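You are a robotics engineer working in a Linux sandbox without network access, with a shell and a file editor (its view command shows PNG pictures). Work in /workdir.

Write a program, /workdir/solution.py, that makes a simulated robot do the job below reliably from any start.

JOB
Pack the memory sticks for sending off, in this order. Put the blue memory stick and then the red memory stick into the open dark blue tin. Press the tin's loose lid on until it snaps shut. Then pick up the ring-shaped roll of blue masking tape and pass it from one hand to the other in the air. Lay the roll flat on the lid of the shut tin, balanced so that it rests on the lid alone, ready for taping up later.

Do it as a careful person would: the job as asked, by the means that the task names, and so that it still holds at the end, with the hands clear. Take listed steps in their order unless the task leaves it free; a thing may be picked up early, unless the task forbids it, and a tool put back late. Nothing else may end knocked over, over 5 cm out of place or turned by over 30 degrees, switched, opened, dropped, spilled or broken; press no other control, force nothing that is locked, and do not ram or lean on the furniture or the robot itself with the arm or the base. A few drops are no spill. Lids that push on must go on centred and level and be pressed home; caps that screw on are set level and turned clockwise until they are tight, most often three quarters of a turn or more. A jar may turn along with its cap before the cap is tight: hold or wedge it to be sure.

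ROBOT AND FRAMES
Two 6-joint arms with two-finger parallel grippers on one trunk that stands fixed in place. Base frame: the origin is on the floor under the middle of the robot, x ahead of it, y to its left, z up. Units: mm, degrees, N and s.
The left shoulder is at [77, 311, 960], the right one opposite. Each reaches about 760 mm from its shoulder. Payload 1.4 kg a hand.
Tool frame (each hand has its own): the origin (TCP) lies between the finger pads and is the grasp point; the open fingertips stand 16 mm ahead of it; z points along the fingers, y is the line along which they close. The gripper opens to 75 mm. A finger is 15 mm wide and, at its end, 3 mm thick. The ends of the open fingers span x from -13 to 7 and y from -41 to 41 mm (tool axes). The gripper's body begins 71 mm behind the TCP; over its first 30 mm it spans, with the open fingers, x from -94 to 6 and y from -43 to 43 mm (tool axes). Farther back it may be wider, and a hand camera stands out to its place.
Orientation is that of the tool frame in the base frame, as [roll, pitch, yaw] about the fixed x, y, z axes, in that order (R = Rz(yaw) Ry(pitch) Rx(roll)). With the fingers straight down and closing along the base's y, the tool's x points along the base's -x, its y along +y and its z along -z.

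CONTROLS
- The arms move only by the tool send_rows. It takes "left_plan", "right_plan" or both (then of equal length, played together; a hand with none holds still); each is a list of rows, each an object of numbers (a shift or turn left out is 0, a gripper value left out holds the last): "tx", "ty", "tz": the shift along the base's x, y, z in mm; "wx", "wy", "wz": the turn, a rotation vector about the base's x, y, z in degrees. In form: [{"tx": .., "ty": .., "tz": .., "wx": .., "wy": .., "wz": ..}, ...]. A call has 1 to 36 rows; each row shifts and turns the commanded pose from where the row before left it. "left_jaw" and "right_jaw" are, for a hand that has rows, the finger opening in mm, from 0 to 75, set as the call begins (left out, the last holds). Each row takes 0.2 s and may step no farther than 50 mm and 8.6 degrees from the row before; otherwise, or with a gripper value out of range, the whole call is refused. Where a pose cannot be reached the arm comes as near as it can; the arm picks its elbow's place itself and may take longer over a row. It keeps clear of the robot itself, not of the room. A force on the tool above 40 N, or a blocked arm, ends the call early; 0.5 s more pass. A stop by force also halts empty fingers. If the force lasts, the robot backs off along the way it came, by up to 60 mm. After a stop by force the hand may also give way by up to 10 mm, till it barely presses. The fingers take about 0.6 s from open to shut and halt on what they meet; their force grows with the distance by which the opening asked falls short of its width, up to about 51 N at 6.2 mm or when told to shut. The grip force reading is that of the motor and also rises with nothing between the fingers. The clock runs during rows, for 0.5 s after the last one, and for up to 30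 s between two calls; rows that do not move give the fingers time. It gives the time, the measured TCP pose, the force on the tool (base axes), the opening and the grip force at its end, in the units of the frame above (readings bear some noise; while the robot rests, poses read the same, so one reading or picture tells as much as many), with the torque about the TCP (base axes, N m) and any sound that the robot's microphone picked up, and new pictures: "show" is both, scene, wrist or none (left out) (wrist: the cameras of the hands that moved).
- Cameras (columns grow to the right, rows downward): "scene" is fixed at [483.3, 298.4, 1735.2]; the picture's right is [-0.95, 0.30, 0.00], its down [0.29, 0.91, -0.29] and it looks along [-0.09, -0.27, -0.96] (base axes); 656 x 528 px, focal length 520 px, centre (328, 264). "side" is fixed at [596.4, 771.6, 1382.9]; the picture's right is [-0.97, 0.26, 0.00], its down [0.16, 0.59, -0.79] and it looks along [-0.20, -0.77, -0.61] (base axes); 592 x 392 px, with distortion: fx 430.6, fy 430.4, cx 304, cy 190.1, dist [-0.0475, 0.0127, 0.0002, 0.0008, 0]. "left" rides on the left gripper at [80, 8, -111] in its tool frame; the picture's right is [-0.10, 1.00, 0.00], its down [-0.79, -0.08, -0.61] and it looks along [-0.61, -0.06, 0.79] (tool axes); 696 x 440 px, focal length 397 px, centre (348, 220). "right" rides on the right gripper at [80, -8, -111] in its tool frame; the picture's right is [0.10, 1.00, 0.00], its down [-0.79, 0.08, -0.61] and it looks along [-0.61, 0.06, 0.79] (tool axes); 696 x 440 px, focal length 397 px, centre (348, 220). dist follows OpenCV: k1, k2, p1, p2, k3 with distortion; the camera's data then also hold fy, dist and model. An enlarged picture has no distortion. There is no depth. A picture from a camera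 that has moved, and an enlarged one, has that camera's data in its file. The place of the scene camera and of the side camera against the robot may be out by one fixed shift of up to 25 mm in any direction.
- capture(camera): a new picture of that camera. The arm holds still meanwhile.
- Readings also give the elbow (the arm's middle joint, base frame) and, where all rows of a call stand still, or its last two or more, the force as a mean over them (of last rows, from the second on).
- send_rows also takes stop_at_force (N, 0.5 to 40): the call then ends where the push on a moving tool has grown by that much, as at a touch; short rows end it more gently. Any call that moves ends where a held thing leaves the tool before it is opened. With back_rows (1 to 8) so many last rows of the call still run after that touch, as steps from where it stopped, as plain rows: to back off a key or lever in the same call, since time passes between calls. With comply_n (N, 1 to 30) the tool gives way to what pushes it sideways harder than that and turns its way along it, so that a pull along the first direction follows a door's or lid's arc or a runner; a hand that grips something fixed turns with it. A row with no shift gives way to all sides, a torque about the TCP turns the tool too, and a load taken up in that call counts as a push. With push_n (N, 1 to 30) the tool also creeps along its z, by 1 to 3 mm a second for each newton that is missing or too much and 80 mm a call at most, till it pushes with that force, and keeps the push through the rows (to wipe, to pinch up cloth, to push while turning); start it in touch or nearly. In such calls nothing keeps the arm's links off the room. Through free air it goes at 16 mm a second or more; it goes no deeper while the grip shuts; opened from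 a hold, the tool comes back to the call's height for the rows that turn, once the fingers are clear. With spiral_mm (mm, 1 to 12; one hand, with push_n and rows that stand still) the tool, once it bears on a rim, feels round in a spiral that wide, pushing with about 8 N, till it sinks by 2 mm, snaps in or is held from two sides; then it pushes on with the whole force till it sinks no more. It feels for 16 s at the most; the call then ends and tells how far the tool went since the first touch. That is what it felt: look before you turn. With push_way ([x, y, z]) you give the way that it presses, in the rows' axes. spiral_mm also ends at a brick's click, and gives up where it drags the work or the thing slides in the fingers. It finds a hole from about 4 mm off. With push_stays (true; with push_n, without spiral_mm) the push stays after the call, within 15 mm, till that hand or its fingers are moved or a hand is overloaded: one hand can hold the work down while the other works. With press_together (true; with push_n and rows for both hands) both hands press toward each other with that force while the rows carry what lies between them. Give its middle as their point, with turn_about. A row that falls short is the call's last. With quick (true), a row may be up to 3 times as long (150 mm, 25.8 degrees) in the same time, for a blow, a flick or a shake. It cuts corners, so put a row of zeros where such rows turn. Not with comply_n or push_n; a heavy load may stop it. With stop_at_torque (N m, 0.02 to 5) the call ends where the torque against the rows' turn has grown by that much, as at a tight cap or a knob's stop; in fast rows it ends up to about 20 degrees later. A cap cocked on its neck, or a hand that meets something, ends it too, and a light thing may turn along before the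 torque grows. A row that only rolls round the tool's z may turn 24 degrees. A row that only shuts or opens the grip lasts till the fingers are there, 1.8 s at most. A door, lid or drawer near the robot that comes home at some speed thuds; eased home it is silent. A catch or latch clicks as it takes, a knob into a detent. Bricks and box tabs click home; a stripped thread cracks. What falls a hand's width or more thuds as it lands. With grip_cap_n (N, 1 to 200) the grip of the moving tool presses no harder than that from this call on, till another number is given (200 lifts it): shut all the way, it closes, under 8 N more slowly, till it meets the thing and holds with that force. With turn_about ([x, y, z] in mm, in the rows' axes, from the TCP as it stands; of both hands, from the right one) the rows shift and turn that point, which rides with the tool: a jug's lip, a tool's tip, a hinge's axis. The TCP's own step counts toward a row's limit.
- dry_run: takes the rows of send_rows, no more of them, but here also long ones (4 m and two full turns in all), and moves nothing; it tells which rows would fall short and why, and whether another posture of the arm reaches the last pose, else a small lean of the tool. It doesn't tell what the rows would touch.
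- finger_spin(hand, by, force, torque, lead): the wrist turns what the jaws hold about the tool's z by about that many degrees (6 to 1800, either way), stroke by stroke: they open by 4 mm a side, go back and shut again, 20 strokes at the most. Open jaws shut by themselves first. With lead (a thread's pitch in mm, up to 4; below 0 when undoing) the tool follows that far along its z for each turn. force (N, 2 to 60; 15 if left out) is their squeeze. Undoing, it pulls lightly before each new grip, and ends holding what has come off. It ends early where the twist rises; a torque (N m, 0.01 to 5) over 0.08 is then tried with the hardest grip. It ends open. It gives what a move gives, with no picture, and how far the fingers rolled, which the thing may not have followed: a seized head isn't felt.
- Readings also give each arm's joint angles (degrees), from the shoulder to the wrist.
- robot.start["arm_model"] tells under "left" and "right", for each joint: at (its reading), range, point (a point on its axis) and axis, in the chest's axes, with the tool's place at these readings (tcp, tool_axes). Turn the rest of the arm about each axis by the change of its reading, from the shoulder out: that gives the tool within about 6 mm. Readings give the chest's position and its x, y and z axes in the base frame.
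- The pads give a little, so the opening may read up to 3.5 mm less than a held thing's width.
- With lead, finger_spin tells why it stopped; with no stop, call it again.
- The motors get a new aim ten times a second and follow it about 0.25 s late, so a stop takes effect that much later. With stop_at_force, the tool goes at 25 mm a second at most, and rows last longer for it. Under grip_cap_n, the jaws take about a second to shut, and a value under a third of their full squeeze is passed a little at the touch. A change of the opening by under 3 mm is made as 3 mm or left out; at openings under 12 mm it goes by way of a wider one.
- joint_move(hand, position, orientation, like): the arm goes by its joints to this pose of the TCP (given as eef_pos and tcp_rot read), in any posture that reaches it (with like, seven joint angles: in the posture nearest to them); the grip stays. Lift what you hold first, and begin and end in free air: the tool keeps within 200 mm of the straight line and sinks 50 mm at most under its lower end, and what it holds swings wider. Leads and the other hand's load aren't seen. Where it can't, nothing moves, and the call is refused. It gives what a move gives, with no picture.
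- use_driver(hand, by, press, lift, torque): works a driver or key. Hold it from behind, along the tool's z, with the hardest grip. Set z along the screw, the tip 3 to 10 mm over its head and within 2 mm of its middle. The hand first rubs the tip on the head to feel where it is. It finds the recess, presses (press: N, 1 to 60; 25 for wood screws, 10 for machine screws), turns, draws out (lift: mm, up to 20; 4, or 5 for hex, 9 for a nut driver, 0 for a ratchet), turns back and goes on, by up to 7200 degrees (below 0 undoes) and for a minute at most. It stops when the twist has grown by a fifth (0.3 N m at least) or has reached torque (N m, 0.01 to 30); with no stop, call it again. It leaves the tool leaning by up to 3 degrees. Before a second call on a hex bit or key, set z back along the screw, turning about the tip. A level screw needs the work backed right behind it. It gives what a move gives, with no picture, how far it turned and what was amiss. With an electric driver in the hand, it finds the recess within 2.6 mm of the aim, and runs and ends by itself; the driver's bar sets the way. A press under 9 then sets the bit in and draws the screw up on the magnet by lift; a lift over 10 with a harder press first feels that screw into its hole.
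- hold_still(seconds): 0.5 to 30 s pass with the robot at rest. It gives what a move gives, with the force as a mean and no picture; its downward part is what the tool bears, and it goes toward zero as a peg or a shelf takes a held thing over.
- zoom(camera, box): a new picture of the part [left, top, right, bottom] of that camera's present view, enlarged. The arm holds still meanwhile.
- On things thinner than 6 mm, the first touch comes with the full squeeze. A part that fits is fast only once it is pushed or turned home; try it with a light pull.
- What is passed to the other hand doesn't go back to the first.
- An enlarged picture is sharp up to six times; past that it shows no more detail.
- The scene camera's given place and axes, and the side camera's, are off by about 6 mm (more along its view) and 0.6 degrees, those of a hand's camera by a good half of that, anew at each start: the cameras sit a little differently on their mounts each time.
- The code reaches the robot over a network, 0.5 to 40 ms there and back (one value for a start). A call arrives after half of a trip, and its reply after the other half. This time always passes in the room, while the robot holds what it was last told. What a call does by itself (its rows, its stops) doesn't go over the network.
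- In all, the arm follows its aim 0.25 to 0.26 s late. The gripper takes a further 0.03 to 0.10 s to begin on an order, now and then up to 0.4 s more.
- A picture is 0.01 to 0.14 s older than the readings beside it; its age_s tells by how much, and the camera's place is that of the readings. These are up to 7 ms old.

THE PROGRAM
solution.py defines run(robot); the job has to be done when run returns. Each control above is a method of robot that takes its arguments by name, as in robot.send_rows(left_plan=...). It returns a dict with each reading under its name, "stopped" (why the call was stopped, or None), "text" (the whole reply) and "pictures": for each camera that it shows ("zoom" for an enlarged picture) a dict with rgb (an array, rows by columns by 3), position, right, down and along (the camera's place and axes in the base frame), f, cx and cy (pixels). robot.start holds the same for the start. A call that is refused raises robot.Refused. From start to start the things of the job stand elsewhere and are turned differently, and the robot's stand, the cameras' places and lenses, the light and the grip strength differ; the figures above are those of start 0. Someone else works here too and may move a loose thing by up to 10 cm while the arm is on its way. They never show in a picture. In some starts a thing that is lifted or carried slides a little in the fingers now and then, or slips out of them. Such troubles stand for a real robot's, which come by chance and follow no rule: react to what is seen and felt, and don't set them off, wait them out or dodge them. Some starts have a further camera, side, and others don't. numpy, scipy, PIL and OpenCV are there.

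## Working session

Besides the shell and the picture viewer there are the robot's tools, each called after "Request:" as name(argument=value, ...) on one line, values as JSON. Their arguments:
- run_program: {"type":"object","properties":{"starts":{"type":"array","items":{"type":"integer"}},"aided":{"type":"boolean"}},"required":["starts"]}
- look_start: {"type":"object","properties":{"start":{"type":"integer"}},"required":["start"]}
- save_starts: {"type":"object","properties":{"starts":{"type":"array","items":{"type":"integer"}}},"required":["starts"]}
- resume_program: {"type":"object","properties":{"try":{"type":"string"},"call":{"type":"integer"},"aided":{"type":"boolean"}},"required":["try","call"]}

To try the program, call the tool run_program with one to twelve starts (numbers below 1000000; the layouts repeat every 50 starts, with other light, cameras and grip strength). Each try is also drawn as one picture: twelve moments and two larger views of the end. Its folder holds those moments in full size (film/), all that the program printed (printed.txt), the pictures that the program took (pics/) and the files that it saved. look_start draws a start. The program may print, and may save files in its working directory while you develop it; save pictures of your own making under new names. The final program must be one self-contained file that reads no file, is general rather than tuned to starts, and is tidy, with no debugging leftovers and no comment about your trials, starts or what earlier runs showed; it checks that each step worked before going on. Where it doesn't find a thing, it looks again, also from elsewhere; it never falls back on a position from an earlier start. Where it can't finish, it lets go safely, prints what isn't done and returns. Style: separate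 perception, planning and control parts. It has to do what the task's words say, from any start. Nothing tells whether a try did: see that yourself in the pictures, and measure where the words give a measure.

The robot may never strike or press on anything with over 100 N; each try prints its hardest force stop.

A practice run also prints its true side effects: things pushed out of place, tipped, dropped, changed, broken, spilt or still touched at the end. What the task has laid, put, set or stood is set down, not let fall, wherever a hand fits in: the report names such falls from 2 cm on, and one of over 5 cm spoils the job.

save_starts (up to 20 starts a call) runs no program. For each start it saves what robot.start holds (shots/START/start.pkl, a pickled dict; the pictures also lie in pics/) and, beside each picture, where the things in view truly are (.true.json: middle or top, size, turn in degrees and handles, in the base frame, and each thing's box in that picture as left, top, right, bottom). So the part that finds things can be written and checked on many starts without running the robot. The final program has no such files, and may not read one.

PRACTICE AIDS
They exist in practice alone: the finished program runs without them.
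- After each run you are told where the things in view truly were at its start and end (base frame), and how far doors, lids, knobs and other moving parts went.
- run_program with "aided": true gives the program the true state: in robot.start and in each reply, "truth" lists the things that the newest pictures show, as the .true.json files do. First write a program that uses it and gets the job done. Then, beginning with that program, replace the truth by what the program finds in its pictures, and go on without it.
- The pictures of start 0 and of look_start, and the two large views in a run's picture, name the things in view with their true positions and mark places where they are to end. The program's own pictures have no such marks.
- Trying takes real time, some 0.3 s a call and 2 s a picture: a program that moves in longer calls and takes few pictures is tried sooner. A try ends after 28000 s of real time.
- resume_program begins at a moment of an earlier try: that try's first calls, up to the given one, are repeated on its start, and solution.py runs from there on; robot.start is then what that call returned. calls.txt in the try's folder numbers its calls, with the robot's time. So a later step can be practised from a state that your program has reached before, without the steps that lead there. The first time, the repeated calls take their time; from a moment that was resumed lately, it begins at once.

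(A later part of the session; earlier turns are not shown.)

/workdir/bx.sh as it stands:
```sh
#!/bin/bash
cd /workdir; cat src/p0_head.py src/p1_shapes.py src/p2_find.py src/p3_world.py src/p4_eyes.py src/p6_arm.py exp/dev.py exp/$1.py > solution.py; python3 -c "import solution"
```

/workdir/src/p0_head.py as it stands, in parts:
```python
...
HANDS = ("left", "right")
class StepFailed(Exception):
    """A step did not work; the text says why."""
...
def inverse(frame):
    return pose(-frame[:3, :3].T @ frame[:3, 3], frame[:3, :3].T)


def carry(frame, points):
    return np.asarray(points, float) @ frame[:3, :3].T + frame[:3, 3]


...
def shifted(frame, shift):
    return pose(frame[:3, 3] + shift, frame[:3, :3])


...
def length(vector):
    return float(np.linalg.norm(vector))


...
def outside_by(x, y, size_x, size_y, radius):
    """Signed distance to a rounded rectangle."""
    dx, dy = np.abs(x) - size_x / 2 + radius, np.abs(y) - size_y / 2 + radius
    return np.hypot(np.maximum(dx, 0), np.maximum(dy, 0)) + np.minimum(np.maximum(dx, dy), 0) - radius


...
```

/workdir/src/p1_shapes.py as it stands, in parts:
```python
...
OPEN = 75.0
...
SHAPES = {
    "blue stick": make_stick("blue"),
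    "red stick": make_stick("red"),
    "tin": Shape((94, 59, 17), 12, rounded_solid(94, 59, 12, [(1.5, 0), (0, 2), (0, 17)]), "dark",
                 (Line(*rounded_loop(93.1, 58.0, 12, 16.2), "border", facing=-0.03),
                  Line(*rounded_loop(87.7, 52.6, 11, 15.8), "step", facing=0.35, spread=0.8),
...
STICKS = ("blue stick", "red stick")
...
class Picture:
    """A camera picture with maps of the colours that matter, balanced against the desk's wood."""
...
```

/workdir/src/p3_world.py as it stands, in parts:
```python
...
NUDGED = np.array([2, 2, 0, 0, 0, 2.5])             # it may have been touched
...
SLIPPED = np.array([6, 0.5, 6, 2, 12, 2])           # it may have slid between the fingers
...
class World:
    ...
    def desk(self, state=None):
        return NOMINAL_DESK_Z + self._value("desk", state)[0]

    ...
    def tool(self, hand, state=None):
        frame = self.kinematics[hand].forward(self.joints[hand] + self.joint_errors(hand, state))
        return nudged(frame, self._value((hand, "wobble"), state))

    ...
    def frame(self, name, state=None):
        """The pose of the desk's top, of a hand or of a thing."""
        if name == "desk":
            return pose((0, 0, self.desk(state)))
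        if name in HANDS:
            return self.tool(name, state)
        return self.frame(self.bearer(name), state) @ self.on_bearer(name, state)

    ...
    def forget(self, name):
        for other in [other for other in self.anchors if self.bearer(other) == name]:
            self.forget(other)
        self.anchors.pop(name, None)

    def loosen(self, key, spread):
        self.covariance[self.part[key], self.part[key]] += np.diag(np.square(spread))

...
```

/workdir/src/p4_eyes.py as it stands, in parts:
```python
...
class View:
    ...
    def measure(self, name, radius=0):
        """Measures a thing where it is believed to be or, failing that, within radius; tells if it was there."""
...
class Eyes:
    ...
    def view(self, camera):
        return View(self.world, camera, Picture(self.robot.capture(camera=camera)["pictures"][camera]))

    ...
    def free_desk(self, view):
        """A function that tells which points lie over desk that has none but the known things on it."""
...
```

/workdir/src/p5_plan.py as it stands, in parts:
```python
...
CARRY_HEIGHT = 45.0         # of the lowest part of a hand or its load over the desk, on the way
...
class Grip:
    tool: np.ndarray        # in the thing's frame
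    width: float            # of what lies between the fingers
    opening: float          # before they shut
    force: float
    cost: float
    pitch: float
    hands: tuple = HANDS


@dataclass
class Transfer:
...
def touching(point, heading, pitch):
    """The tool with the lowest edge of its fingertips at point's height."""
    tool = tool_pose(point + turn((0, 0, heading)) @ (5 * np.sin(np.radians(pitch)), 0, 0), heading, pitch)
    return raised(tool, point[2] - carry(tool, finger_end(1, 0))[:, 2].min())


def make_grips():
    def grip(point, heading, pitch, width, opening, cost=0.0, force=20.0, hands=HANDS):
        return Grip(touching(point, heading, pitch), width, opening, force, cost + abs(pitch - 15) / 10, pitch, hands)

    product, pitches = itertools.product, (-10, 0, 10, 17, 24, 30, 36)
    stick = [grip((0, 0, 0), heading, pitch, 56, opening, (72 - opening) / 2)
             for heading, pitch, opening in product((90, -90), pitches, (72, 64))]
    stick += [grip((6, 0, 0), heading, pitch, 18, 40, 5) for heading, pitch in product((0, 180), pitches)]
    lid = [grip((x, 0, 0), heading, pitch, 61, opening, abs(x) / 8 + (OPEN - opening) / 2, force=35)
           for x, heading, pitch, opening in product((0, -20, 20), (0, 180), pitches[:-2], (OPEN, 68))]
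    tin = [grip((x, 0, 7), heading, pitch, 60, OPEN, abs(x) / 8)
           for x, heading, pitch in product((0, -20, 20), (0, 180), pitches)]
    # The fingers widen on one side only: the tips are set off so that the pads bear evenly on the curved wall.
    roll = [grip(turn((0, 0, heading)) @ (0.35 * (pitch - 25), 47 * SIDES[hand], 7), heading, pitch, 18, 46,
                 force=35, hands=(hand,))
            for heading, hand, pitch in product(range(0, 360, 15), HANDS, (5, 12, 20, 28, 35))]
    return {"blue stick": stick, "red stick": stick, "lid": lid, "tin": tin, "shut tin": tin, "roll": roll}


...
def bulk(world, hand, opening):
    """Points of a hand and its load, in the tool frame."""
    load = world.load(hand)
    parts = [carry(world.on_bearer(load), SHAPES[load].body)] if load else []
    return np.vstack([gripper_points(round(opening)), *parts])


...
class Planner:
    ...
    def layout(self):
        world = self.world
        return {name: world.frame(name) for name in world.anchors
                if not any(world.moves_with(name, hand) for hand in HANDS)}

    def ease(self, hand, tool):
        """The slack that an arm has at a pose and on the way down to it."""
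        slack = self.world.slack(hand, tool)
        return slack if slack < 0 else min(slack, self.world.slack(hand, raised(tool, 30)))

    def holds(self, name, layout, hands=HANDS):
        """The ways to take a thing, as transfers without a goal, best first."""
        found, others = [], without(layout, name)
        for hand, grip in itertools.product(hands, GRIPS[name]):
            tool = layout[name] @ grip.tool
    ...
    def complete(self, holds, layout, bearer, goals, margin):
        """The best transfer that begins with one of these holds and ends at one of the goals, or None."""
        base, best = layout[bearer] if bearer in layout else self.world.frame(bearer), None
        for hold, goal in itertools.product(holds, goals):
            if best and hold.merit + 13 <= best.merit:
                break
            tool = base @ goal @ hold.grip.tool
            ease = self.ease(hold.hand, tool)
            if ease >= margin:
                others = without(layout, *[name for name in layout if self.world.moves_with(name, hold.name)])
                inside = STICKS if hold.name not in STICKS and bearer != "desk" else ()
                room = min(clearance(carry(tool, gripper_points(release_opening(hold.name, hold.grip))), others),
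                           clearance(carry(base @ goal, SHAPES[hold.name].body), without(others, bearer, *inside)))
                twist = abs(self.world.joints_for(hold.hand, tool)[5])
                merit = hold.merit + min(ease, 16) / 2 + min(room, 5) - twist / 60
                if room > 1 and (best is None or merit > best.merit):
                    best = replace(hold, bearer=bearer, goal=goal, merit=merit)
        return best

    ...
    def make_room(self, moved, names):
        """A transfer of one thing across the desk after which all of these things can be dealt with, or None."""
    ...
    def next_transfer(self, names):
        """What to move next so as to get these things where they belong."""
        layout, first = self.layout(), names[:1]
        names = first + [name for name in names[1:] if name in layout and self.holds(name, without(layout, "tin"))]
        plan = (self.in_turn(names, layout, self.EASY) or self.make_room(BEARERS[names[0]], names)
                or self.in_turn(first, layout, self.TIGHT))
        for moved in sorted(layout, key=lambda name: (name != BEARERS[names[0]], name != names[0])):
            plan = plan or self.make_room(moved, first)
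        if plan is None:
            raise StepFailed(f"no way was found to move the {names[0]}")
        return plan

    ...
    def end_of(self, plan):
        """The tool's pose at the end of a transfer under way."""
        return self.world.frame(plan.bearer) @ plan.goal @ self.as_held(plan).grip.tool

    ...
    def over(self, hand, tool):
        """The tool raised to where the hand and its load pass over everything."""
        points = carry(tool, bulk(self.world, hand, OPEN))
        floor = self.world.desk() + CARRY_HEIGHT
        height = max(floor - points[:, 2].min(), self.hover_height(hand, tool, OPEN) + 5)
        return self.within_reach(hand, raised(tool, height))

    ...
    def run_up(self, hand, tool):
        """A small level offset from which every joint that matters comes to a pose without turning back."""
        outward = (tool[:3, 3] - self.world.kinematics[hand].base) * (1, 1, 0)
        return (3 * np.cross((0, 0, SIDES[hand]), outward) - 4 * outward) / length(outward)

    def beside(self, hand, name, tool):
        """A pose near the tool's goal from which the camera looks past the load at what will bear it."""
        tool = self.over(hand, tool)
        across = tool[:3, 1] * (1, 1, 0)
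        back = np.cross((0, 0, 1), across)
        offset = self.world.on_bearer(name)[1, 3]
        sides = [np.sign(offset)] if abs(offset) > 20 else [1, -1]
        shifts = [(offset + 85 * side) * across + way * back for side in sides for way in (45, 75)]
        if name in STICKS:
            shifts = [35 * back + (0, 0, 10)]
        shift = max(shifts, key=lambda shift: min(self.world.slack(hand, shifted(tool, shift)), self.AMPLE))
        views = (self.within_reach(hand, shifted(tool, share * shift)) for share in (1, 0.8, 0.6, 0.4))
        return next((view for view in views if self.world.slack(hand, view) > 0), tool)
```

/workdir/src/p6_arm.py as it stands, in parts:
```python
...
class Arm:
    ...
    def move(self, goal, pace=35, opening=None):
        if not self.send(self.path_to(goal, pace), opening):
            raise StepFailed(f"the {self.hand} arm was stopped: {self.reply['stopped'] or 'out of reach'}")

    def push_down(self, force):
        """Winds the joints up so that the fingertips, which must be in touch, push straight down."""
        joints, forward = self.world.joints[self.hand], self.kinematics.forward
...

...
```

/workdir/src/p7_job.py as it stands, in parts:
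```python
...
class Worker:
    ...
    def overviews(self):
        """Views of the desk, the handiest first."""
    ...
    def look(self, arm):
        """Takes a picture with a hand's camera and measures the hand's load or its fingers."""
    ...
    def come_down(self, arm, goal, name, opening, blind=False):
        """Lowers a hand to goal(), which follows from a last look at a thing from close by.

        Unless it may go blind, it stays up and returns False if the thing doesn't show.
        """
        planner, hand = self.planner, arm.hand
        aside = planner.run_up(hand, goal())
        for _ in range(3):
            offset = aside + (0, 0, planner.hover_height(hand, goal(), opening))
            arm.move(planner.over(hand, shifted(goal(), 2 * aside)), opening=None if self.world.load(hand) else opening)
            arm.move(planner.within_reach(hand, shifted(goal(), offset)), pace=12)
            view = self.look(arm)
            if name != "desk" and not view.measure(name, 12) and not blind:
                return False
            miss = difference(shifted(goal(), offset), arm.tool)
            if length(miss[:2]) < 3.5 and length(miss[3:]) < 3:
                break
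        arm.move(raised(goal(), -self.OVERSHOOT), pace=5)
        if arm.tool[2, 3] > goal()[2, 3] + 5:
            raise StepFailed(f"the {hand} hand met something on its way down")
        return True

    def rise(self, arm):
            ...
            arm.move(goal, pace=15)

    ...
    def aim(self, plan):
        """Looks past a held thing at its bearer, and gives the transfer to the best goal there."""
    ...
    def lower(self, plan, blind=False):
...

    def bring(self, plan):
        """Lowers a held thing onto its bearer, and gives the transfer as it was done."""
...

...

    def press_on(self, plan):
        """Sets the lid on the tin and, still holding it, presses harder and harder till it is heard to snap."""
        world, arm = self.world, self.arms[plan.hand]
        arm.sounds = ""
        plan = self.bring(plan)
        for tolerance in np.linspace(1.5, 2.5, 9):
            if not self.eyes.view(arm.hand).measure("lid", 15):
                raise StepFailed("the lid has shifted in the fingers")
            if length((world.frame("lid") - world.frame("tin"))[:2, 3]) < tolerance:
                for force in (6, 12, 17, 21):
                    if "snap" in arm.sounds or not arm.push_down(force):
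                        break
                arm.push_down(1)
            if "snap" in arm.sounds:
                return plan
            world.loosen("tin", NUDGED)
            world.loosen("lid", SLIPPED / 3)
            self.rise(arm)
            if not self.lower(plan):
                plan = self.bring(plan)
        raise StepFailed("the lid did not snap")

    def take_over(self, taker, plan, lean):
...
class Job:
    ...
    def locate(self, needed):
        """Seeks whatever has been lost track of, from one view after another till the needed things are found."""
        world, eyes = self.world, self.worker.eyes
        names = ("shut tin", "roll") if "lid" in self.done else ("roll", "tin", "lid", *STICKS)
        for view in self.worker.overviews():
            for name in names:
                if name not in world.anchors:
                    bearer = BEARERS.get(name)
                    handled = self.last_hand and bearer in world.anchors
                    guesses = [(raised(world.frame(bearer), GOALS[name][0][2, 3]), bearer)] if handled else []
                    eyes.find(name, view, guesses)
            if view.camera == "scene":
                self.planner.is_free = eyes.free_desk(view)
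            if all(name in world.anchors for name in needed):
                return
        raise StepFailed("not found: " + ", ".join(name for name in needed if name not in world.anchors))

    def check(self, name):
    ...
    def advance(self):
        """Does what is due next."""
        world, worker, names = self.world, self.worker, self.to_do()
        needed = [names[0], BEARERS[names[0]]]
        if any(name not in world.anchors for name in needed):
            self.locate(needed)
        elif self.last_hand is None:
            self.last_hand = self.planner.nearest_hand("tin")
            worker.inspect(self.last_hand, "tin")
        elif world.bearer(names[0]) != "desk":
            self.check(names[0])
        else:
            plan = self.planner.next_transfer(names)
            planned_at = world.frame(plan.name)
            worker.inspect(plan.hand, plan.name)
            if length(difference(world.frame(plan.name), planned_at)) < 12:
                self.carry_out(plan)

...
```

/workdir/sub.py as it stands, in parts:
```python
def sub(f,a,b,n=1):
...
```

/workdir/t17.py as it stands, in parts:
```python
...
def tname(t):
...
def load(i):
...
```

```bash
cd /workdir && cat src/p3_world.py exp/dev2.py
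```

```text
# ======================================================================================
# Perception: measuring things exactly
# ======================================================================================

# Spreads of a thing's pose (x, y, z and the turns about them).
ROUGH = np.array([40, 40, 0.1, 0.1, 0.1, 30])       # flat, but otherwise hardly known
NUDGED = np.array([2, 2, 0, 0, 0, 2.5])             # it may have been touched
LOOSE = np.array([2, 2, 2, 3, 3, 3])                # between the fingers, or not surely flat
SLIPPED = np.array([6, 0.5, 6, 2, 12, 2])           # it may have slid between the fingers


@dataclass
class Fit:
    """A thing's pose in a camera's frame, and what its lines in the picture tell about that pose."""
    view: np.ndarray
    information: np.ndarray
    gradient: np.ndarray
    count: int              # points of its lines that were found where they belong
    support: float          # their share of those that should show


def thing_lines(picture, name, view):
    shape = SHAPES[name]
    lines = [(*picture.line_in_view(line, view), line.kind, line.colour or shape.colour, line.spread)
             for line in shape.lines]
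    if shape.outline:
        lines.append((*picture.silhouette(shape.body, view), "border", shape.colour, 0.15))
    return lines


def finger_lines(picture, opening, view):
    lines = []
    for side in (-1, 1):
        points, across = picture.silhouette(finger_end(side, opening), view, 2.0)
        lines.append((points[points[:, 2] > -2], across[points[:, 2] > -2], "border", "black", 0.05))
    return lines


def weigh_matches(picture, view, matches, scale):
    """Robust normal equations for a nudge of view; each line may lie a little off as a whole."""
    information, gradient, count = np.zeros((6, 6)), np.zeros(6), 0
    for points, across, targets, spread in matches:
        seen = carry(view, points)
        misses = ((targets - picture.project(seen)) * across).sum(1)
        zoom = picture.focal[0] / seen[:, 2:]
        push = zoom * np.c_[across, -(across * seen[:, :2]).sum(1) / seen[:, 2]]
        slopes = np.c_[push, np.radians(np.cross(seen - view[:3, 3], push)), np.ones(len(seen))]
        weights = 1 / (1 + (misses / scale) ** 2) ** 2 / max(1, len(seen) / 40) / (0.3 + spread) ** 2
        normal, pull = slopes.T @ (weights[:, None] * slopes), slopes.T @ (weights * misses)
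        firmness = normal[6, 6] + 1 / ((spread * zoom.mean()) ** 2 + 0.15 ** 2)
        information += normal[:6, :6] - np.outer(normal[:6, 6], normal[:6, 6]) / firmness
        gradient += pull[:6] - normal[:6, 6] * pull[6] / firmness
        count += int((np.abs(misses - pull[6] / firmness) < 1 + spread * zoom.mean()).sum())
    return information, gradient, count


def fit_lines(picture, lines_at, hidden, start, expected, covariance, reach):
    """Moves a model from start till its lines lie on those in the picture."""
    view, firmness = start, np.linalg.inv(covariance + 1e-4 * np.eye(6))
    for reach in np.geomspace(max(reach, 3), 2.5, 5):
        matches, due = [], 0
        for points, across, kind, colour, spread in lines_at(view):
            pixels = picture.project(carry(view, points))
            shown = picture.shows(pixels, hidden)
            if shown.sum() >= 5:
                targets, found = picture.seek(pixels[shown], across[shown], reach, kind, colour)
                due += shown.sum()
                if found.any():
                    matches.append((points[shown][found], across[shown][found], targets[found], spread))
        for scale in reach * np.array([1, 0.7, 0.5, 0.4]):
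            information, gradient, _ = weigh_matches(picture, view, matches, scale)
            view = nudged(view, np.linalg.solve(information + firmness,
                                                gradient + firmness @ difference(expected, view)))
    information, gradient, count = weigh_matches(picture, view, matches, 1.0)
    return Fit(view, information, gradient, count, count / max(due, 1))


class World:
    """A Kalman filter over where the things lie and how far the arms' readings and the cameras are out."""

    JOINTS = np.array([1.0, 1.5, 2.5, 3.0, 1.5, 2.5])       # error of the joint readings
    DRIFT = np.array([0.12, 0.12, 0.15, 0.4, 0.3, 0.4])     # its change from one posture to another
    WOBBLE = np.array([1.4, 1.4, 1.4, 0.4, 0.4, 0.4])       # error of the tool that changes as it moves
    HAND_MOUNT = np.array([4, 4, 4, 0.4, 0.4, 0.4])         # error of a camera's given place
    FIXED_MOUNT = np.array([18, 18, 18, 0.7, 0.7, 0.7])

    def __init__(self, start):
        chest = np.array(start["chest position"])
        self.kinematics = {hand: Kinematics(start["arm_model"][hand], chest) for hand in HANDS}
        self.fixed_cameras = [camera for camera in ("scene", "side") if camera in start["pictures"]]
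        spreads = {"desk": [5.0], **{name: ROUGH for name in SHAPES}}
        spreads.update({(camera, "mount"): self.FIXED_MOUNT for camera in self.fixed_cameras})
        for hand in HANDS:
            spreads.update({(hand, "joints"): self.JOINTS, (hand, "wobble"): self.WOBBLE,
                            (hand, "mount"): self.HAND_MOUNT})
        ends = np.cumsum([len(spread) for spread in spreads.values()])
        self.part = {key: slice(end - len(spreads[key]), end) for key, end in zip(spreads, ends)}
        self.state = np.zeros(ends[-1])
        self.covariance = np.diag(np.concatenate(list(spreads.values())) ** 2)
        self.anchors = {}       # for each thing: what bears it (the desk, a hand, the tin) and its pose there
        self.readings, self.joints, self.openings, self.elbows = {}, {}, {}, {}
        self.note(start)
        self.measured_at = dict(self.joints)
        self.mounts = {camera: Picture(start["pictures"][camera]).pose for camera in (*HANDS, *self.fixed_cameras)}
        for hand in HANDS:
            self.mounts[hand] = inverse(self.readings[hand]) @ self.mounts[hand]
            self._bound_errors(hand)

    def _bound_errors(self, hand):
        """The joints' errors largely cancel at the fingertips, which lie within millimetres of their reading."""
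        arm = self.kinematics[hand]
        joints = arm.joints_for(tool_pose(arm.base + (420, 0, NOMINAL_DESK_Z), 0, 15))
        near = Fit(arm.forward(joints), np.diag([1, 1, 1, 0, 0, 0]) / 4.0 ** 2, np.zeros(6), 0, 1.0)
        self.absorb(lambda state: arm.forward(joints + self.joint_errors(hand, state)), near)

    def note(self, reply):
        for hand in HANDS:
            rotation = Rotation.from_euler("xyz", reply[f"{hand}_tcp_rot"], degrees=True).as_matrix()
            self.joints[hand] = np.array(reply[f"{hand}_joint angles"])[Kinematics.MOVING]
            self.note_reading(hand, pose(reply[f"{hand}_eef_pos"], rotation))
            self.openings[hand] = reply[f"{hand}_opening"]
            self.elbows[hand] = np.array(reply[f"{hand}_elbow"])

    def note_reading(self, hand, reading):
        self.readings[hand] = reading
        joints = self.kinematics[hand].joints_for(reading)
        if joints is not None:
            self.joints[hand] = joints

    def _value(self, key, state=None):
        return (self.state if state is None else state)[self.part[key]]

    def desk(self, state=None):
        return NOMINAL_DESK_Z + self._value("desk", state)[0]

    def joint_errors(self, hand, state=None):
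        return self._value((hand, "joints"), state)

    def tool(self, hand, state=None):
        frame = self.kinematics[hand].forward(self.joints[hand] + self.joint_errors(hand, state))
        return nudged(frame, self._value((hand, "wobble"), state))

    def joints_for(self, hand, tool):
        """The joint readings at which the tool truly has this pose; None if it is too far away."""
        joints = self.kinematics[hand].joints_for(nudged(tool, -self._value((hand, "wobble"))))
        return None if joints is None else joints - self.joint_errors(hand)

    def slack(self, hand, tool):
        joints = self.joints_for(hand, tool)
        return -99.0 if joints is None else self.kinematics[hand].room(joints)

    def wrist_as_read(self, hand, tool):
        """Where the robot takes a wrist to be when the tool truly has this pose."""
        arm = self.kinematics[hand]
        return carry(arm.forward(self.joints_for(hand, tool)), arm.wrist)

    def mount(self, camera, state=None):
        return nudged(self.mounts[camera], self._value((camera, "mount"), state))

    def camera(self, camera, state=None):
        mount = self.mount(camera, state)
        return self.tool(camera, state) @ mount if camera in HANDS else mount

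    def frame(self, name, state=None):
        """The pose of the desk's top, of a hand or of a thing."""
        if name == "desk":
            return pose((0, 0, self.desk(state)))
        if name in HANDS:
            return self.tool(name, state)
        return self.frame(self.bearer(name), state) @ self.on_bearer(name, state)

    def bearer(self, name):
        return self.anchors[name][0] if name in self.anchors else None

    def on_bearer(self, name, state=None):
        return nudged(self.anchors[name][1], self._value(name, state))

    def moves_with(self, name, other):
        return name == other or name in self.anchors and self.moves_with(self.bearer(name), other)

    def load(self, hand):
        return next((name for name in self.anchors if self.bearer(name) == hand), None)

    def put(self, name, frame, bearer, spread):
        """Begins anew with a thing at this pose."""
        self.anchors[name] = bearer, inverse(self.frame(bearer)) @ frame
        part = self.part[name]
        self.state[part] = self.covariance[part, :] = self.covariance[:, part] = 0
        self.loosen(name, spread)

    def forget(self, name):
        for other in [other for other in self.anchors if self.bearer(other) == name]:
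            self.forget(other)
        self.anchors.pop(name, None)

    def loosen(self, key, spread):
        self.covariance[self.part[key], self.part[key]] += np.diag(np.square(spread))

    def allow_for_motion(self):
        """What was learned about an arm fades as its posture changes."""
        for hand in HANDS:
            way = np.abs(self.joints[hand] - self.measured_at[hand]).max()
            if way > 0.2:
                kept, part = 0.93 * np.exp(-way / 25), self.part[hand, "wobble"]
                self.state[part] *= kept
                self.covariance[part, :] *= kept
                self.covariance[:, part] *= kept
                self.loosen((hand, "wobble"), self.WOBBLE * np.sqrt(1 - kept ** 2))
                self.loosen((hand, "joints"), self.DRIFT * np.sqrt(min(way, 90) / 60))
                self.measured_at[hand] = self.joints[hand]

    def view_of(self, name, camera):
        return lambda state: inverse(self.camera(camera, state)) @ self.frame(name, state)

    @staticmethod
    def _slopes(view_at, state):
        view = view_at(state)
        return np.array([difference(view_at(state + 0.01 * unit), view) / 0.01 for unit in np.eye(len(state))]).T

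    def expect(self, view_at):
        """The pose that view_at gives for the present state, and its covariance."""
        slopes = self._slopes(view_at, self.state)
        return view_at(self.state), slopes @ self.covariance @ slopes.T

    @staticmethod
    def surprise(fit, view, covariance):
        """By how many standard deviations a fit departs from an expected pose."""
        information = fit.information + 1e-4 * np.eye(6)
        pull = fit.gradient - fit.information @ difference(view, fit.view)
        return np.sqrt(abs(pull @ np.linalg.solve(information + information @ covariance @ information, pull)))

    def absorb(self, view_at, fit):
        state = self.state
        for _ in range(2):
            slopes = self._slopes(view_at, state)
            miss = difference(view_at(state), fit.view) + slopes @ (self.state - state)
            spread = self.covariance @ slopes.T
            gain = spread @ np.linalg.inv(np.eye(6) + fit.information @ slopes @ spread)
            state = self.state + gain @ (fit.gradient - fit.information @ miss)
        covariance = self.covariance - gain @ fit.information @ spread.T
        self.state, self.covariance = state, (covariance + covariance.T) / 2


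import pickle, sys, time, traceback
np.set_printoptions(precision=1,suppress=True,linewidth=170)
class Spy:
    def __init__(s,robot):
        s.r=robot; s.start=robot.start; s.Refused=robot.Refused; s.log=[dict(robot.start,call='start')]; s.truth={}; s.n=0; s.see(robot.start); s.clock=0
    def see(s,rep):
        for t in rep.get('truth') or []:
            k={'tin':'tin','tin lid':'lid','masking tape':'roll'}.get(t['name'])
            if k: s.truth[k]=t
        st=[t for t in rep.get('truth') or [] if t['name']=='memory stick']
        if st: s.truth['sticks']=st
    def __getattr__(s,name):
        f=getattr(s.r,name)
        def g(**kw):
            rep=f(**kw); s.n+=1; s.log.append({k:v for k,v in dict(rep,call=name,args=kw).items() if k!='pictures'}); s.see(rep); s.clock=rep.get('clock',s.clock)
            if 'pictures' in rep and rep['pictures']: s.last_pictures=rep['pictures']
            extra=[l for l in rep['text'].split('\n') if not l.startswith(('left_','right_','clock','chest','left joints','right joints'))] if name!='capture' and name!='zoom' else []
            if extra: print('   #',s.n,' / '.join(extra)[:400])
            return rep
        return g
def desc(F): return f"{F[:3,3]} yaw {yaw_of(F):.1f} tilt {tilt_of(F):.1f}"
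SPY=None
def patch(cls,name):
    def deco(f):
        old=getattr(cls,name); setattr(cls,name,lambda self,*a,**k:f(old,self,*a,**k))
    return deco
def truth_of(name,F):
    T=SPY.truth; ts=T.get('sticks',[]) if 'stick' in name else [T[name.replace('shut tin','lid')]] if name.replace('shut tin','lid') in T else []
    if not ts: return ''
    c=carry(F,(0,0,18.5 if name=='shut tin' else SHAPES[name].size[2]/2)); t=min(ts,key=lambda t:length(c-t['centre']))
    return f" ERR {c-t['centre']} {wrap(yaw_of(F)-t['yaw']-(90 if 'stick' in name else 0),180) if name!='roll' else 0:.0f}"
@patch(View,'fit')
def _(old,self,*a,**k):
    f=old(self,*a,**k); self.fits=getattr(self,'fits',[])+[f]; return f
@patch(View,'measure')
def _(old,self,name,radius=0):
    W=self.world; self.fits=[]; v0=W.view_of(name,self.camera)(None); sh=self.shows(name)
    snap=pickle.dumps({k:v for k,v in W.__dict__.items() if k!='kinematics'})
    ok=old(self,name,radius); d=difference(W.view_of(name,self.camera)(None),v0)
    pickle.dump((snap,self.camera,SPY.last_pictures,name,radius),open(f'm{SPY.n:03d}_{name.replace(" ","_")}.pkl','wb'))
    print(f"    {SPY.n} {self.camera[0]} {name}@{W.bearer(name)} {'ok' if ok else 'NO'} sh{sh:.1f}",' '.join(f'{f.support:.2f}/{f.count}' for f in self.fits),f"d{length(d[:3]):.1f}/{length(d[3:]):.1f}",desc(W.frame(name) if W.bearer(name)=='desk' else W.on_bearer(name)),truth_of(name,W.frame(name)))
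    return ok
@patch(View,'measure_fingers')
def _(old,self):
    ok=old(self)
    if not ok: print('    ',SPY.n,'fingers NO')
    return ok
@patch(Eyes,'find')
def _(old,self,name,view,guesses=()):
    ok=old(self,name,view,guesses); print('  find',SPY.n,view.camera,name,desc(self.world.frame(name)) if ok else 'NO',self.world.bearer(name)); return ok
@patch(Planner,'next_transfer')
def _(old,self,names):
    t=old(self,names); print(f"PLAN #{SPY.n} t={SPY.clock:.0f} {t.hand} {t.name} -> {t.bearer} {desc(t.goal) if t.bearer else ''} pitch {t.grip.pitch} open {t.grip.opening} merit {t.merit:.0f}",t.then.grip.pitch if t.then else ''); return t
@patch(Worker,'come_down')
def _(old,self,arm,goal,name,*a):
    ok=None
    try: ok=old(self,arm,goal,name,*a); return ok
    finally:
        T=SPY.truth; tr=np.subtract(T['lid']['centre'],T['tin']['centre']) if self.world.load(arm.hand)=='lid' and 'lid' in T and 'tin' in T else ''
        try: print('  down',SPY.n,ok,difference(goal(),arm.tool),'F',arm.reply[arm.hand+'_contact_force'],tr)
        except KeyError: pass
@patch(Planner,'meeting')
def _(old,self,*a):
    g,lean=old(self,*a); print('  meeting',g[:3,3],lean); return g,lean
@patch(Arm,'set_jaw')
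def _(old,self,opening,**k):
    old(self,opening,**k); print('  jaw',SPY.n,self.hand,opening,'->',self.opening,'grip',self.reply[self.hand+'_gripper_force'],'F',self.reply[self.hand+'_contact_force'])
@patch(Arm,'push_down')
def _(old,self,force):
    ok=old(self,force); T=SPY.truth; print('  push',SPY.n,force,self.tool[:3,3],'F',self.reply[self.hand+'_contact_force'],*[(T[k]['centre'],T[k]['foot_top_z'][0]) for k in ('tin','lid') if k in T]); return ok
@patch(Job,'check')
def _(old,self,name):
    print('FINISH',SPY.n,name); old(self,name)
def run(robot):
    global SPY
    real=sys.stdout; sys.stdout=open('out.txt','w'); SPY=Spy(robot); t0=time.time()
    try: main(SPY)
    except Exception: traceback.print_exc(file=sys.stdout)
    finally:
        pickle.dump(SPY.log,open('log.pkl','wb')); print('END calls',SPY.n,'clock',SPY.clock,'real',round(time.time()-t0)); sys.stdout.flush()
        print(''.join(l[:150] for l in open('out.txt') if l.startswith(('Trouble','Not done','END','Traceback'))),file=real)
def main(robot): Job(robot).run()
```

```bash
cd /workdir && rm -rf src_bak6 && cp -r src src_bak6 && cat > /tmp/e1.py <<'EOF'
from sub import sub
# 1: rise height
sub('src/p5_plan.py','''        points = carry(tool, bulk(self.world, hand, OPEN))
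        floor = self.world.desk() + CARRY_HEIGHT
''','''        points = carry(tool, bulk(self.world, hand, OPEN))
        tops = [carry(frame, SHAPES[name].body)[:, 2].max() for name, frame in self.layout().items()]
        floor = max([self.world.desk() + CARRY_HEIGHT] + [top + 20 for top in tops])
''')
# 2: near look for the lid
sub('src/p5_plan.py','''        sides = [np.sign(offset)] if abs(offset) > 20 else [1, -1]
''','''        handy = np.sign(self.run_up(hand, tool) @ across)
        sides = [np.sign(offset)] if abs(offset) > 20 else [handy, -handy]
''')
sub('src/p5_plan.py','''    def beside(self, hand, name, tool):''','''    def just_beside(self, hand, tool):
        """A pose just off the way down from which an end and a side of the tin show past the lid."""
        across = tool[:3, 1] * (1, 1, 0)
        shift = 24 * np.sign(self.run_up(hand, tool) @ across) * across + 8 * np.cross(across, (0, 0, 1))
        return self.over(hand, shifted(tool, shift))

    def beside(self, hand, name, tool):''')
sub('src/p7_job.py','''            if name != "desk" and not view.measure(name, 12) and not blind:''','''            if name in SHAPES and not view.measure(name, 12) and not blind:''')
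sub('src/p7_job.py','''    def press_on(self, plan):
        """Sets the lid on the tin and, still holding it, presses harder and harder till it is heard to snap."""
        world, arm = self.world, self.arms[plan.hand]
        arm.sounds = ""
        plan = self.bring(plan)
        for tolerance in np.linspace(1.5, 2.5, 9):
            if not self.eyes.view(arm.hand).measure("lid", 15):
                raise StepFailed("the lid has shifted in the fingers")
            if length((world.frame("lid") - world.frame("tin"))[:2, 3]) < tolerance:
                for force in (6, 12, 17, 21):
                    if "snap" in arm.sounds or not arm.push_down(force):
                        break
                arm.push_down(1)
            if "snap" in arm.sounds:
                return plan
            world.loosen("tin", NUDGED)
            world.loosen("lid", SLIPPED / 3)
            self.rise(arm)
            if not self.lower(plan):
                plan = self.bring(plan)
        raise StepFailed("the lid did not snap")
''','''    def set_on(self, plan):
        """Sets the lid on the tin's rim, and tells how far it is off its aim."""
        world, planner, arm = self.world, self.planner, self.arms[plan.hand]
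        arm.move(planner.just_beside(arm.hand, planner.end_of(plan)), pace=20)
        if not self.look(arm).measure("tin", 12):
            self.aim(plan)
        self.come_down(arm, lambda: planner.end_of(plan), None, plan.grip.opening)
        if not self.eyes.view(arm.hand).measure("lid", 15):
            raise StepFailed("the lid has shifted in the fingers")
        return length((world.frame("lid") - world.frame("tin") @ plan.goal)[:2, 3])

    def press_on(self, plan):
        """Sets the lid on the tin and, still holding it, presses harder and harder till it is heard to snap."""
        world, arm = self.world, self.arms[plan.hand]
        arm.sounds = ""
        plan = self.aim(plan)
        for offset in ((0, 0), (0, 0), (2.5, 0), (-2.5, 0), (0, 2.5), (0, -2.5)):
            for tolerance in (1.5, 1.8, 2.2):
                true = self.set_on(replace(plan, goal=shifted(plan.goal, (*offset, 0)))) < tolerance
                if true:
                    for force in (6, 12, 17, 21):
                        if "snap" in arm.sounds or not arm.push_down(force):
                            break
                    arm.push_down(1)
                if "snap" in arm.sounds:
                    return plan
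                world.loosen("tin", NUDGED)
                world.loosen("lid", SLIPPED / 3)
                self.rise(arm)
                if true:
                    break
        raise StepFailed("the lid did not snap")
''')
# 3: free desk and planning failure
sub('src/p7_job.py','''            if view.camera == "scene":
                self.planner.is_free = eyes.free_desk(view)
            if all(name in world.anchors for name in needed):
                return
''','''            if all(name in world.anchors for name in needed):
                self.planner.is_free = eyes.free_desk(next(self.worker.overviews()))
                return
''')
sub('src/p5_plan.py','''        """What to move next so as to get these things where they belong."""''','''        """What to move next so as to get these things where they belong, or None."""''')
sub('src/p5_plan.py','''            plan = plan or self.make_room(moved, first)
        if plan is None:
            raise StepFailed(f"no way was found to move the {names[0]}")
''','''            plan = plan or self.make_room(moved, first)
''')
sub('src/p7_job.py','''            plan = self.planner.next_transfer(names)
''','''            plan = self.planner.next_transfer(names)
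            if plan is None:
                world.forget(names[0])
                raise StepFailed(f"no way was found to move the {names[0]}")
''')
sub('src/p5_plan.py','''    pitch: float
    hands: tuple = HANDS
''','''    pitch: float
    hands: tuple = HANDS
    rough: bool = False     # good only for moving the thing across the desk
''')
sub('src/p5_plan.py','''    def grip(point, heading, pitch, width, opening, cost=0.0, force=20.0, hands=HANDS):
        return Grip(touching(point, heading, pitch), width, opening, force, cost + abs(pitch - 15) / 10, pitch, hands)
''','''    def grip(point, heading, pitch, width, opening, cost=0.0, force=20.0, **more):
        return Grip(touching(point, heading, pitch), width, opening, force, cost + abs(pitch - 15) / 10, pitch, **more)
''')
sub('src/p5_plan.py','''(OPEN - opening) / 2, force=35)
           for x, heading, pitch, opening in product((0, -20, 20), (0, 180), pitches[:-2], (OPEN, 68))]''','''(OPEN - opening) / 2, force=35, rough=pitch > 24)
           for x, heading, pitch, opening in product((0, -20, 20), (0, 180), pitches, (OPEN, 68))]''')
sub('src/p5_plan.py','''        for hold, goal in itertools.product(holds, goals):
''','''        holds = [hold for hold in holds if bearer == "desk" or not hold.grip.rough]
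        for hold, goal in itertools.product(holds, goals):
''')
# 4: footprints of known things
sub('src/p4_eyes.py','''        world = self.world
        others = [(inverse(frame) @ world.frame(other))[:3, 3] for other in world.anchors
                  if other != name and name not in STICKS]
        return lambda x, y: np.all([np.hypot(x - a, y - b) > 25 for a, b, level in others if abs(level) < 3]
                                   + [np.isfinite(x)], axis=0)
''','''        world = self.world
        others = {other: inverse(world.frame(other)) @ frame for other in world.anchors
                  if other != name and other not in STICKS}

        def test(x, y):
            free = np.ones(x.shape, bool)
            for other, to_other in others.items():
                u, v, level = np.moveaxis(carry(to_other, np.dstack([x, y, 0 * x])), -1, 0)
                free &= (outside_by(u, v, *SHAPES[other].size[:2], SHAPES[other].radius) > 4) | (np.abs(level) > 3)
            return free

        return test
''')
sub('exp/dev2.py','''    t=old(self,names); print(f"PLAN''','''    t=old(self,names)
    if t is None: return t
    print(f"PLAN''')
EOF
python3 /tmp/e1.py 2>&1 || PYTHONPATH=. python3 /tmp/e1.py; ./bd.sh; cat t23.py; cat t18.py
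```

```text
import sys,os
exec(open('t17.py').read().split("if __name__")[0])
S=sorted(int(d) for d in os.listdir('shots') if d.isdigit())
k0,cam=int(sys.argv[1]),sys.argv[2]; sc={}
for i in S[k0::2]:
    s,W,T=load(i)
    for n in list(W.anchors): W.forget(n)
    V=View(W,cam,Picture(s['pictures'][cam])); hid=V.cover(V.robot_parts(),0)
    for n in ('roll','tin','lid',*STICKS):
        if n not in T: continue
        px=V.picture.project(carry(inverse(W.camera(cam))@T[n],SHAPES[n].body)); sh=V.picture.shows(px,hid).mean()
        c=V.candidates(n,4); k=[j for j,x in enumerate(c) if length((x.frame-T[n])[:2,3])<45]
        if sh>0.95:
            sc.setdefault(n,[]).append(c[k[0]].score if k else 0)
            if not k or k[0]>(n=='tin') or c[k[0]].score<0.55: print(i,cam,n,k,[round(x.score,2) for x in c])
        if k: W.put(n,c[k[0]].frame,'desk',ROUGH)
for n,v in sc.items(): print(n,len(v),np.percentile(v,[0,5,50]).round(2).tolist())
from t17 import *
def gd(t): return f"{t.hand[0]}:{t.name}->{t.bearer} p{pitch(t.grip)}"
for i in map(int,sys.argv[1:]) if sys.argv[1:] else range(30):
    s,W,T=load(i); P=Planner(W); out=[]; t0=time.time(); todo=list(BEARERS)
    V=View(W,'scene',Picture(s['pictures']['scene'])); 
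    d=[]
    for n in ('roll','tin'):
        f=V.fit(n,V.sight(n,45).frame); W.put(n,T[n],'desk',[.1]*6); W.absorb(W.view_of(n,'scene'),f)
    P.is_free=Eyes(None,W).free_desk(V)
    for k in range(8):
        if not todo: break
        try: t=P.next_transfer(todo)
        except StepFailed as e: out.append(str(e)); break
        if t.then:
            W.put('roll',W.tool(t.hand)@inverse(t.grip.tool),t.hand,[.1]*6)
            try: g,lean=P.meeting(t,10)
            except StepFailed as e: out.append(str(e)); break
            out.append(f"pass {t.hand[0]} {t.grip.pitch} {t.then.grip.pitch} at {g[0,3]:.0f} lean {lean} lay {P.ease(t.then.hand,W.frame('shut tin')@t.then.goal@t.then.grip.tool):.0f}"); break
        G=W.frame(t.bearer)@t.goal
        if t.bearer=='desk': out.append(gd(t)+f" {difference(G,W.frame(t.name))[[0,1,5]].round()}")
        else: todo.remove(t.name); out.append(t.hand[0]+str(pitch(t.grip)))
        W.put(t.name,G,t.bearer,[.1]*6)
        if t.name=='lid' and t.bearer=='tin':
            F=W.frame('tin'); W.forget('tin'); W.put('shut tin',F,'desk',ROUGH)
    print(i,' | '.join(out),f'{time.time()-t0:.1f}s')
```

```bash
cd /workdir && (timeout 550 python3 t23.py 0 scene > /tmp/a0.txt 2>&1 & timeout 550 python3 t23.py 1 scene > /tmp/a1.txt 2>&1; wait); cat /tmp/a0.txt /tmp/a1.txt
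```

```text
6 scene red stick [1] [0.64, 0.62, 0.1, 0.09]
10 scene red stick [1] [0.62, 0.61, 0.09, 0.08]
12 scene lid [0] [0.52, 0.33, 0.32, 0.2]
12 scene red stick [1] [0.53, 0.51, 0.11, 0.11]
20 scene red stick [1] [0.58, 0.55, 0.12, 0.1]
22 scene red stick [0] [0.53, 0.52, 0.11, 0.09]
26 scene blue stick [0] [0.53, 0.36, 0.28, 0.21]
28 scene red stick [1] [0.53, 0.52, 0.11, 0.1]
68 scene lid [0] [0.55, 0.33, 0.32, 0.19]
100 scene lid [0] [0.25, 0.18, 0.18, 0.14]
100 scene red stick [1] [0.6, 0.09, 0.08, 0.08]
102 scene blue stick [0] [0.53, 0.36, 0.26, 0.21]
102 scene red stick [0] [0.53, 0.45, 0.12, 0.1]
108 scene blue stick [0] [0.41, 0.35, 0.31, 0.18]
108 scene red stick [0] [0.52, 0.47, 0.1, 0.1]
110 scene blue stick [0] [0.49, 0.25, 0.22, 0.16]
120 scene red stick [1] [0.64, 0.62, 0.09, 0.08]
122 scene blue stick [0] [0.39, 0.36, 0.28, 0.24]
122 scene red stick [1] [0.54, 0.46, 0.11, 0.1]
124 scene blue stick [1] [0.26, 0.22, 0.19, 0.16]
124 scene red stick [1] [0.45, 0.36, 0.1, 0.1]
152 scene blue stick [0] [0.37, 0.27, 0.23, 0.16]
152 scene red stick [0] [0.54, 0.5, 0.09, 0.09]
154 scene blue stick [0] [0.52, 0.33, 0.32, 0.18]
156 scene red stick [1] [0.62, 0.57, 0.12, 0.11]
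158 scene lid [0] [0.4, 0.21, 0.21, 0.19]
158 scene red stick [0] [0.53, 0.47, 0.13, 0.12]
162 scene blue stick [2] [0.36, 0.26, 0.25, 0.21]
162 scene red stick [0] [0.52, 0.52, 0.11, 0.1]
168 scene lid [0] [0.39, 0.35, 0.34, 0.13]
168 scene red stick [1] [0.55, 0.46, 0.12, 0.1]
roll 45 [0.74, 0.75, 0.87]
tin 45 [0.75, 0.83, 0.9]
lid 45 [0.25, 0.42, 0.97]
blue stick 45 [0.22, 0.37, 0.64]
red stick 45 [0.09, 0.46, 0.58]
7 scene blue stick [0] [0.49, 0.39, 0.24, 0.24]
9 scene red stick [1] [0.56, 0.43, 0.12, 0.09]
17 scene red stick [1] [0.71, 0.68, 0.14, 0.11]
21 scene red stick [1] [0.6, 0.54, 0.1, 0.09]
23 scene red stick [1] [0.63, 0.44, 0.1, 0.1]
25 scene blue stick [0] [0.53, 0.37, 0.27, 0.21]
25 scene red stick [0] [0.46, 0.44, 0.12, 0.12]
27 scene blue stick [0] [0.43, 0.33, 0.28, 0.22]
27 scene red stick [1] [0.59, 0.46, 0.11, 0.1]
105 scene blue stick [0] [0.47, 0.33, 0.28, 0.19]
105 scene red stick [1] [0.5, 0.48, 0.1, 0.09]
109 scene red stick [1] [0.62, 0.38, 0.12, 0.09]
113 scene blue stick [1] [0.35, 0.34, 0.22, 0.2]
113 scene red stick [0] [0.52, 0.5, 0.09, 0.09]
115 scene red stick [1] [0.66, 0.62, 0.1, 0.09]
125 scene blue stick [0] [0.41, 0.35, 0.26, 0.22]
125 scene red stick [1, 2] [0.46, 0.31, 0.16, 0.1]
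127 scene blue stick [0] [0.48, 0.37, 0.37, 0.22]
127 scene red stick [1] [0.44, 0.4, 0.09, 0.08]
153 scene lid [0] [0.44, 0.2, 0.2, 0.2]
153 scene blue stick [0] [0.4, 0.28, 0.26, 0.17]
153 scene red stick [] [0.5, 0.11, 0.11, 0.1]
155 scene red stick [1] [0.62, 0.62, 0.1, 0.09]
159 scene red stick [0] [0.54, 0.53, 0.11, 0.11]
165 scene lid [0] [0.4, 0.31, 0.18, 0.14]
165 scene red stick [] [0.6, 0.1, 0.09, 0.09]
169 scene red stick [1] [0.62, 0.54, 0.11, 0.1]
173 scene blue stick [2] [0.35, 0.32, 0.22, 0.21]
177 scene red stick [1] [0.65, 0.59, 0.13, 0.11]
roll 44 [0.63, 0.73, 0.87]
tin 45 [0.8, 0.83, 0.9]
lid 44 [0.4, 0.69, 0.97]
blue stick 45 [0.22, 0.41, 0.66]
red stick 45 [0.0, 0.33, 0.6]
```

```bash
cd /workdir && cat t37.py t38.py | head -60; python3 t37.py 153:r 165:r 100:r 100:l 153:l 165:l 2>&1 | tail -3
```

```text
import sys,os
exec(open('t17.py').read().split("if __name__")[0])
ims=[]
for a in sys.argv[1:]:
    i,n=a.split(':'); i=int(i); n={'b':'blue stick','r':'red stick','l':'lid'}[n]
    s,W,T=load(i); P=Picture(s['pictures']['scene'])
    t=[t for t in json.load(open(f'shots/{i}/pics/000_scene.true.json'))['things'] if tname(t)==n][0]
    x,y=(t['box'][0]+t['box'][2])//2,(t['box'][1]+t['box'][3])//2
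    cr=lambda m: cv2.resize(cv2.getRectSubPix(m.astype(np.float32),(56,56),(float(x),float(y))),(140,140),interpolation=cv2.INTER_CUBIC)
    col={'blue stick':'blue','red stick':'red','lid':'reddish'}[n]
    ims.append(np.vstack([cr(P.rgb)]+[np.dstack([cr(P.maps[m]*255)]*3) for m in (col,'wood')]))
    c=cv2.getRectSubPix(P.rgb,(9,9),(float(x),float(y))).reshape(-1,3)+4; c=np.log(np.percentile(c,25,axis=0)/P.wood)
    print(a,'wood',P.wood,'b-r %.2f b-g %.2f r-g %.2f light %.2f'%(c[2]-c[0],c[2]-c[1],c[0]-c[1],c.mean()))
cv2.imwrite('/tmp/m.png',np.clip(np.hstack(ims),0,255).astype(np.uint8)[...,::-1])
import sys,os
exec(open('t17.py').read().split("if __name__")[0])
np.set_printoptions(precision=2)
for a in sys.argv[1:]:
    i,n=a.split(':'); i=int(i); n={'b':'blue stick','r':'red stick','l':'lid'}[n]
    s,W,T=load(i); V=View(W,'scene',Picture(s['pictures']['scene']))
    c=V.candidates(n,3); W.put(n,T[n],'desk',ROUGH); own=V.sight(n,45)
    for k,F in [('true',own.frame)]+[('cand',x.frame) for x in c[:2]]:
        half=int((np.hypot(56,18)/2+8)/2)
        top=TopView(V.picture,W.camera('scene'),V.cover(V.robot_parts()),[(F[0,3]-2*half,F[0,3]+2*half+1),(F[1,3]-2*half,F[1,3]+2*half+1)],758,2.0)
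        ev=top.evidence(n,True); pt=top.pattern(n,yaw_of(F),np.zeros(2))
        print(a,k,F[:2,3].round(),round(own.score,2) if k=='true' else '',{r:round(float((np.clip(ev[r][1],-1,1)*top.seen)[m].mean()),2) for r,m in pt.items()})
100:l wood [214.  197.2 158.2] b-r 0.33 b-g 0.22 r-g -0.11 light 0.30
153:l wood [195.  168.3 122.5] b-r 0.49 b-g 0.28 r-g -0.20 light -0.12
165:l wood [197.3 168.4 126.7] b-r 0.47 b-g 0.28 r-g -0.19 light 0.03
```

View /tmp/m.png

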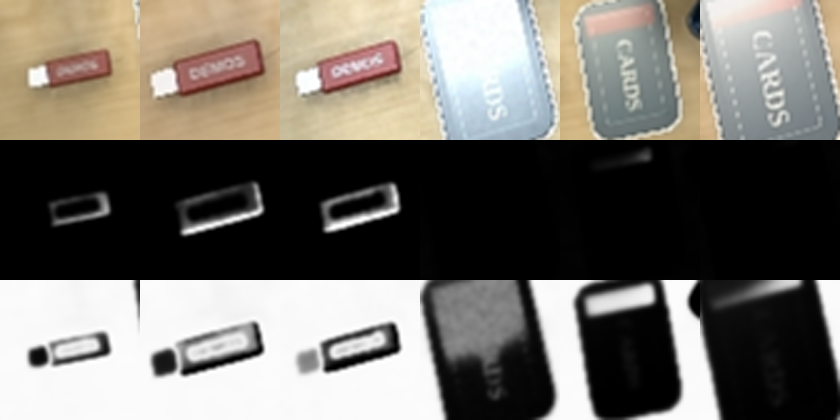

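```bash
cd /workdir && cat > t39.py <<'EOF'
import sys,os
exec(open('t17.py').read().split("if __name__")[0])
np.set_printoptions(precision=2,suppress=True)
S=sorted(int(d) for d in os.listdir('shots') if d.isdigit())
for i in S:
    s,W,T=load(i); P=Picture(s['pictures']['scene'])
    L=np.log((cv2.GaussianBlur(P.rgb,(0,0),0.8)+4)/P.wood); r,g,b=cv2.split(L)
    wood=P.maps['wood']>0.9
    tr=json.load(open(f'shots/{i}/pics/000_scene.true.json'))['things']
    t=[t for t in tr if tname(t)=='red stick']
    if not t: continue
    x0,y0,x1,y1=t[0]['box']; sub=L[y0:y1+1,x0:x1+1].reshape(-1,3)
    m=sub[:,0]+sub[:,2]-2*sub[:,1]; top=sub[m>np.percentile(m,65)]; c=np.median(top,0)
    ring=L[y0-12:y1+12,x0-12:x0-4].reshape(-1,3); w=np.median(ring,0)
    mw=(r+b-2*g)[wood]
    if c[0]-c[1]<0.4: print(i,'stick r-g %.2f b-g %.2f | wood near r-g %.2f b-g %.2f | all wood magenta p99 %.2f'%(c[0]-c[1],c[2]-c[1],w[0]-w[1],w[2]-w[1],np.percentile(mw,99)),np.percentile((r-g)[wood],[1,99]),np.percentile((b-g)[wood],[1,99]))
EOF
python3 t39.py
```

```text
10 stick r-g 0.38 b-g 0.15 | wood near r-g -0.02 b-g 0.02 | all wood magenta p99 0.24 [-0.07  0.08] [-0.12  0.2 ]
100 stick r-g 0.31 b-g 0.24 | wood near r-g -0.02 b-g 0.04 | all wood magenta p99 0.06 [-0.03  0.04] [-0.09  0.09]
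110 stick r-g 0.34 b-g 0.11 | wood near r-g -0.01 b-g -0.01 | all wood magenta p99 0.12 [-0.03  0.05] [-0.11  0.14]
124 stick r-g 0.32 b-g 0.16 | wood near r-g -0.02 b-g 0.02 | all wood magenta p99 0.22 [-0.08  0.06] [-0.12  0.19]
127 stick r-g 0.40 b-g 0.19 | wood near r-g -0.02 b-g 0.02 | all wood magenta p99 0.08 [-0.04  0.04] [-0.14  0.1 ]
153 stick r-g 0.27 b-g 0.22 | wood near r-g -0.02 b-g 0.02 | all wood magenta p99 0.22 [-0.04  0.07] [-0.11  0.19]
165 stick r-g 0.27 b-g 0.24 | wood near r-g -0.02 b-g 0.03 | all wood magenta p99 0.26 [-0.03  0.06] [-0.1   0.21]
168 stick r-g 0.40 b-g 0.22 | wood near r-g -0.00 b-g 0.01 | all wood magenta p99 0.08 [-0.04  0.04] [-0.14  0.11]
169 stick r-g 0.35 b-g 0.22 | wood near r-g -0.02 b-g 0.04 | all wood magenta p99 0.21 [-0.04  0.05] [-0.1   0.19]
```

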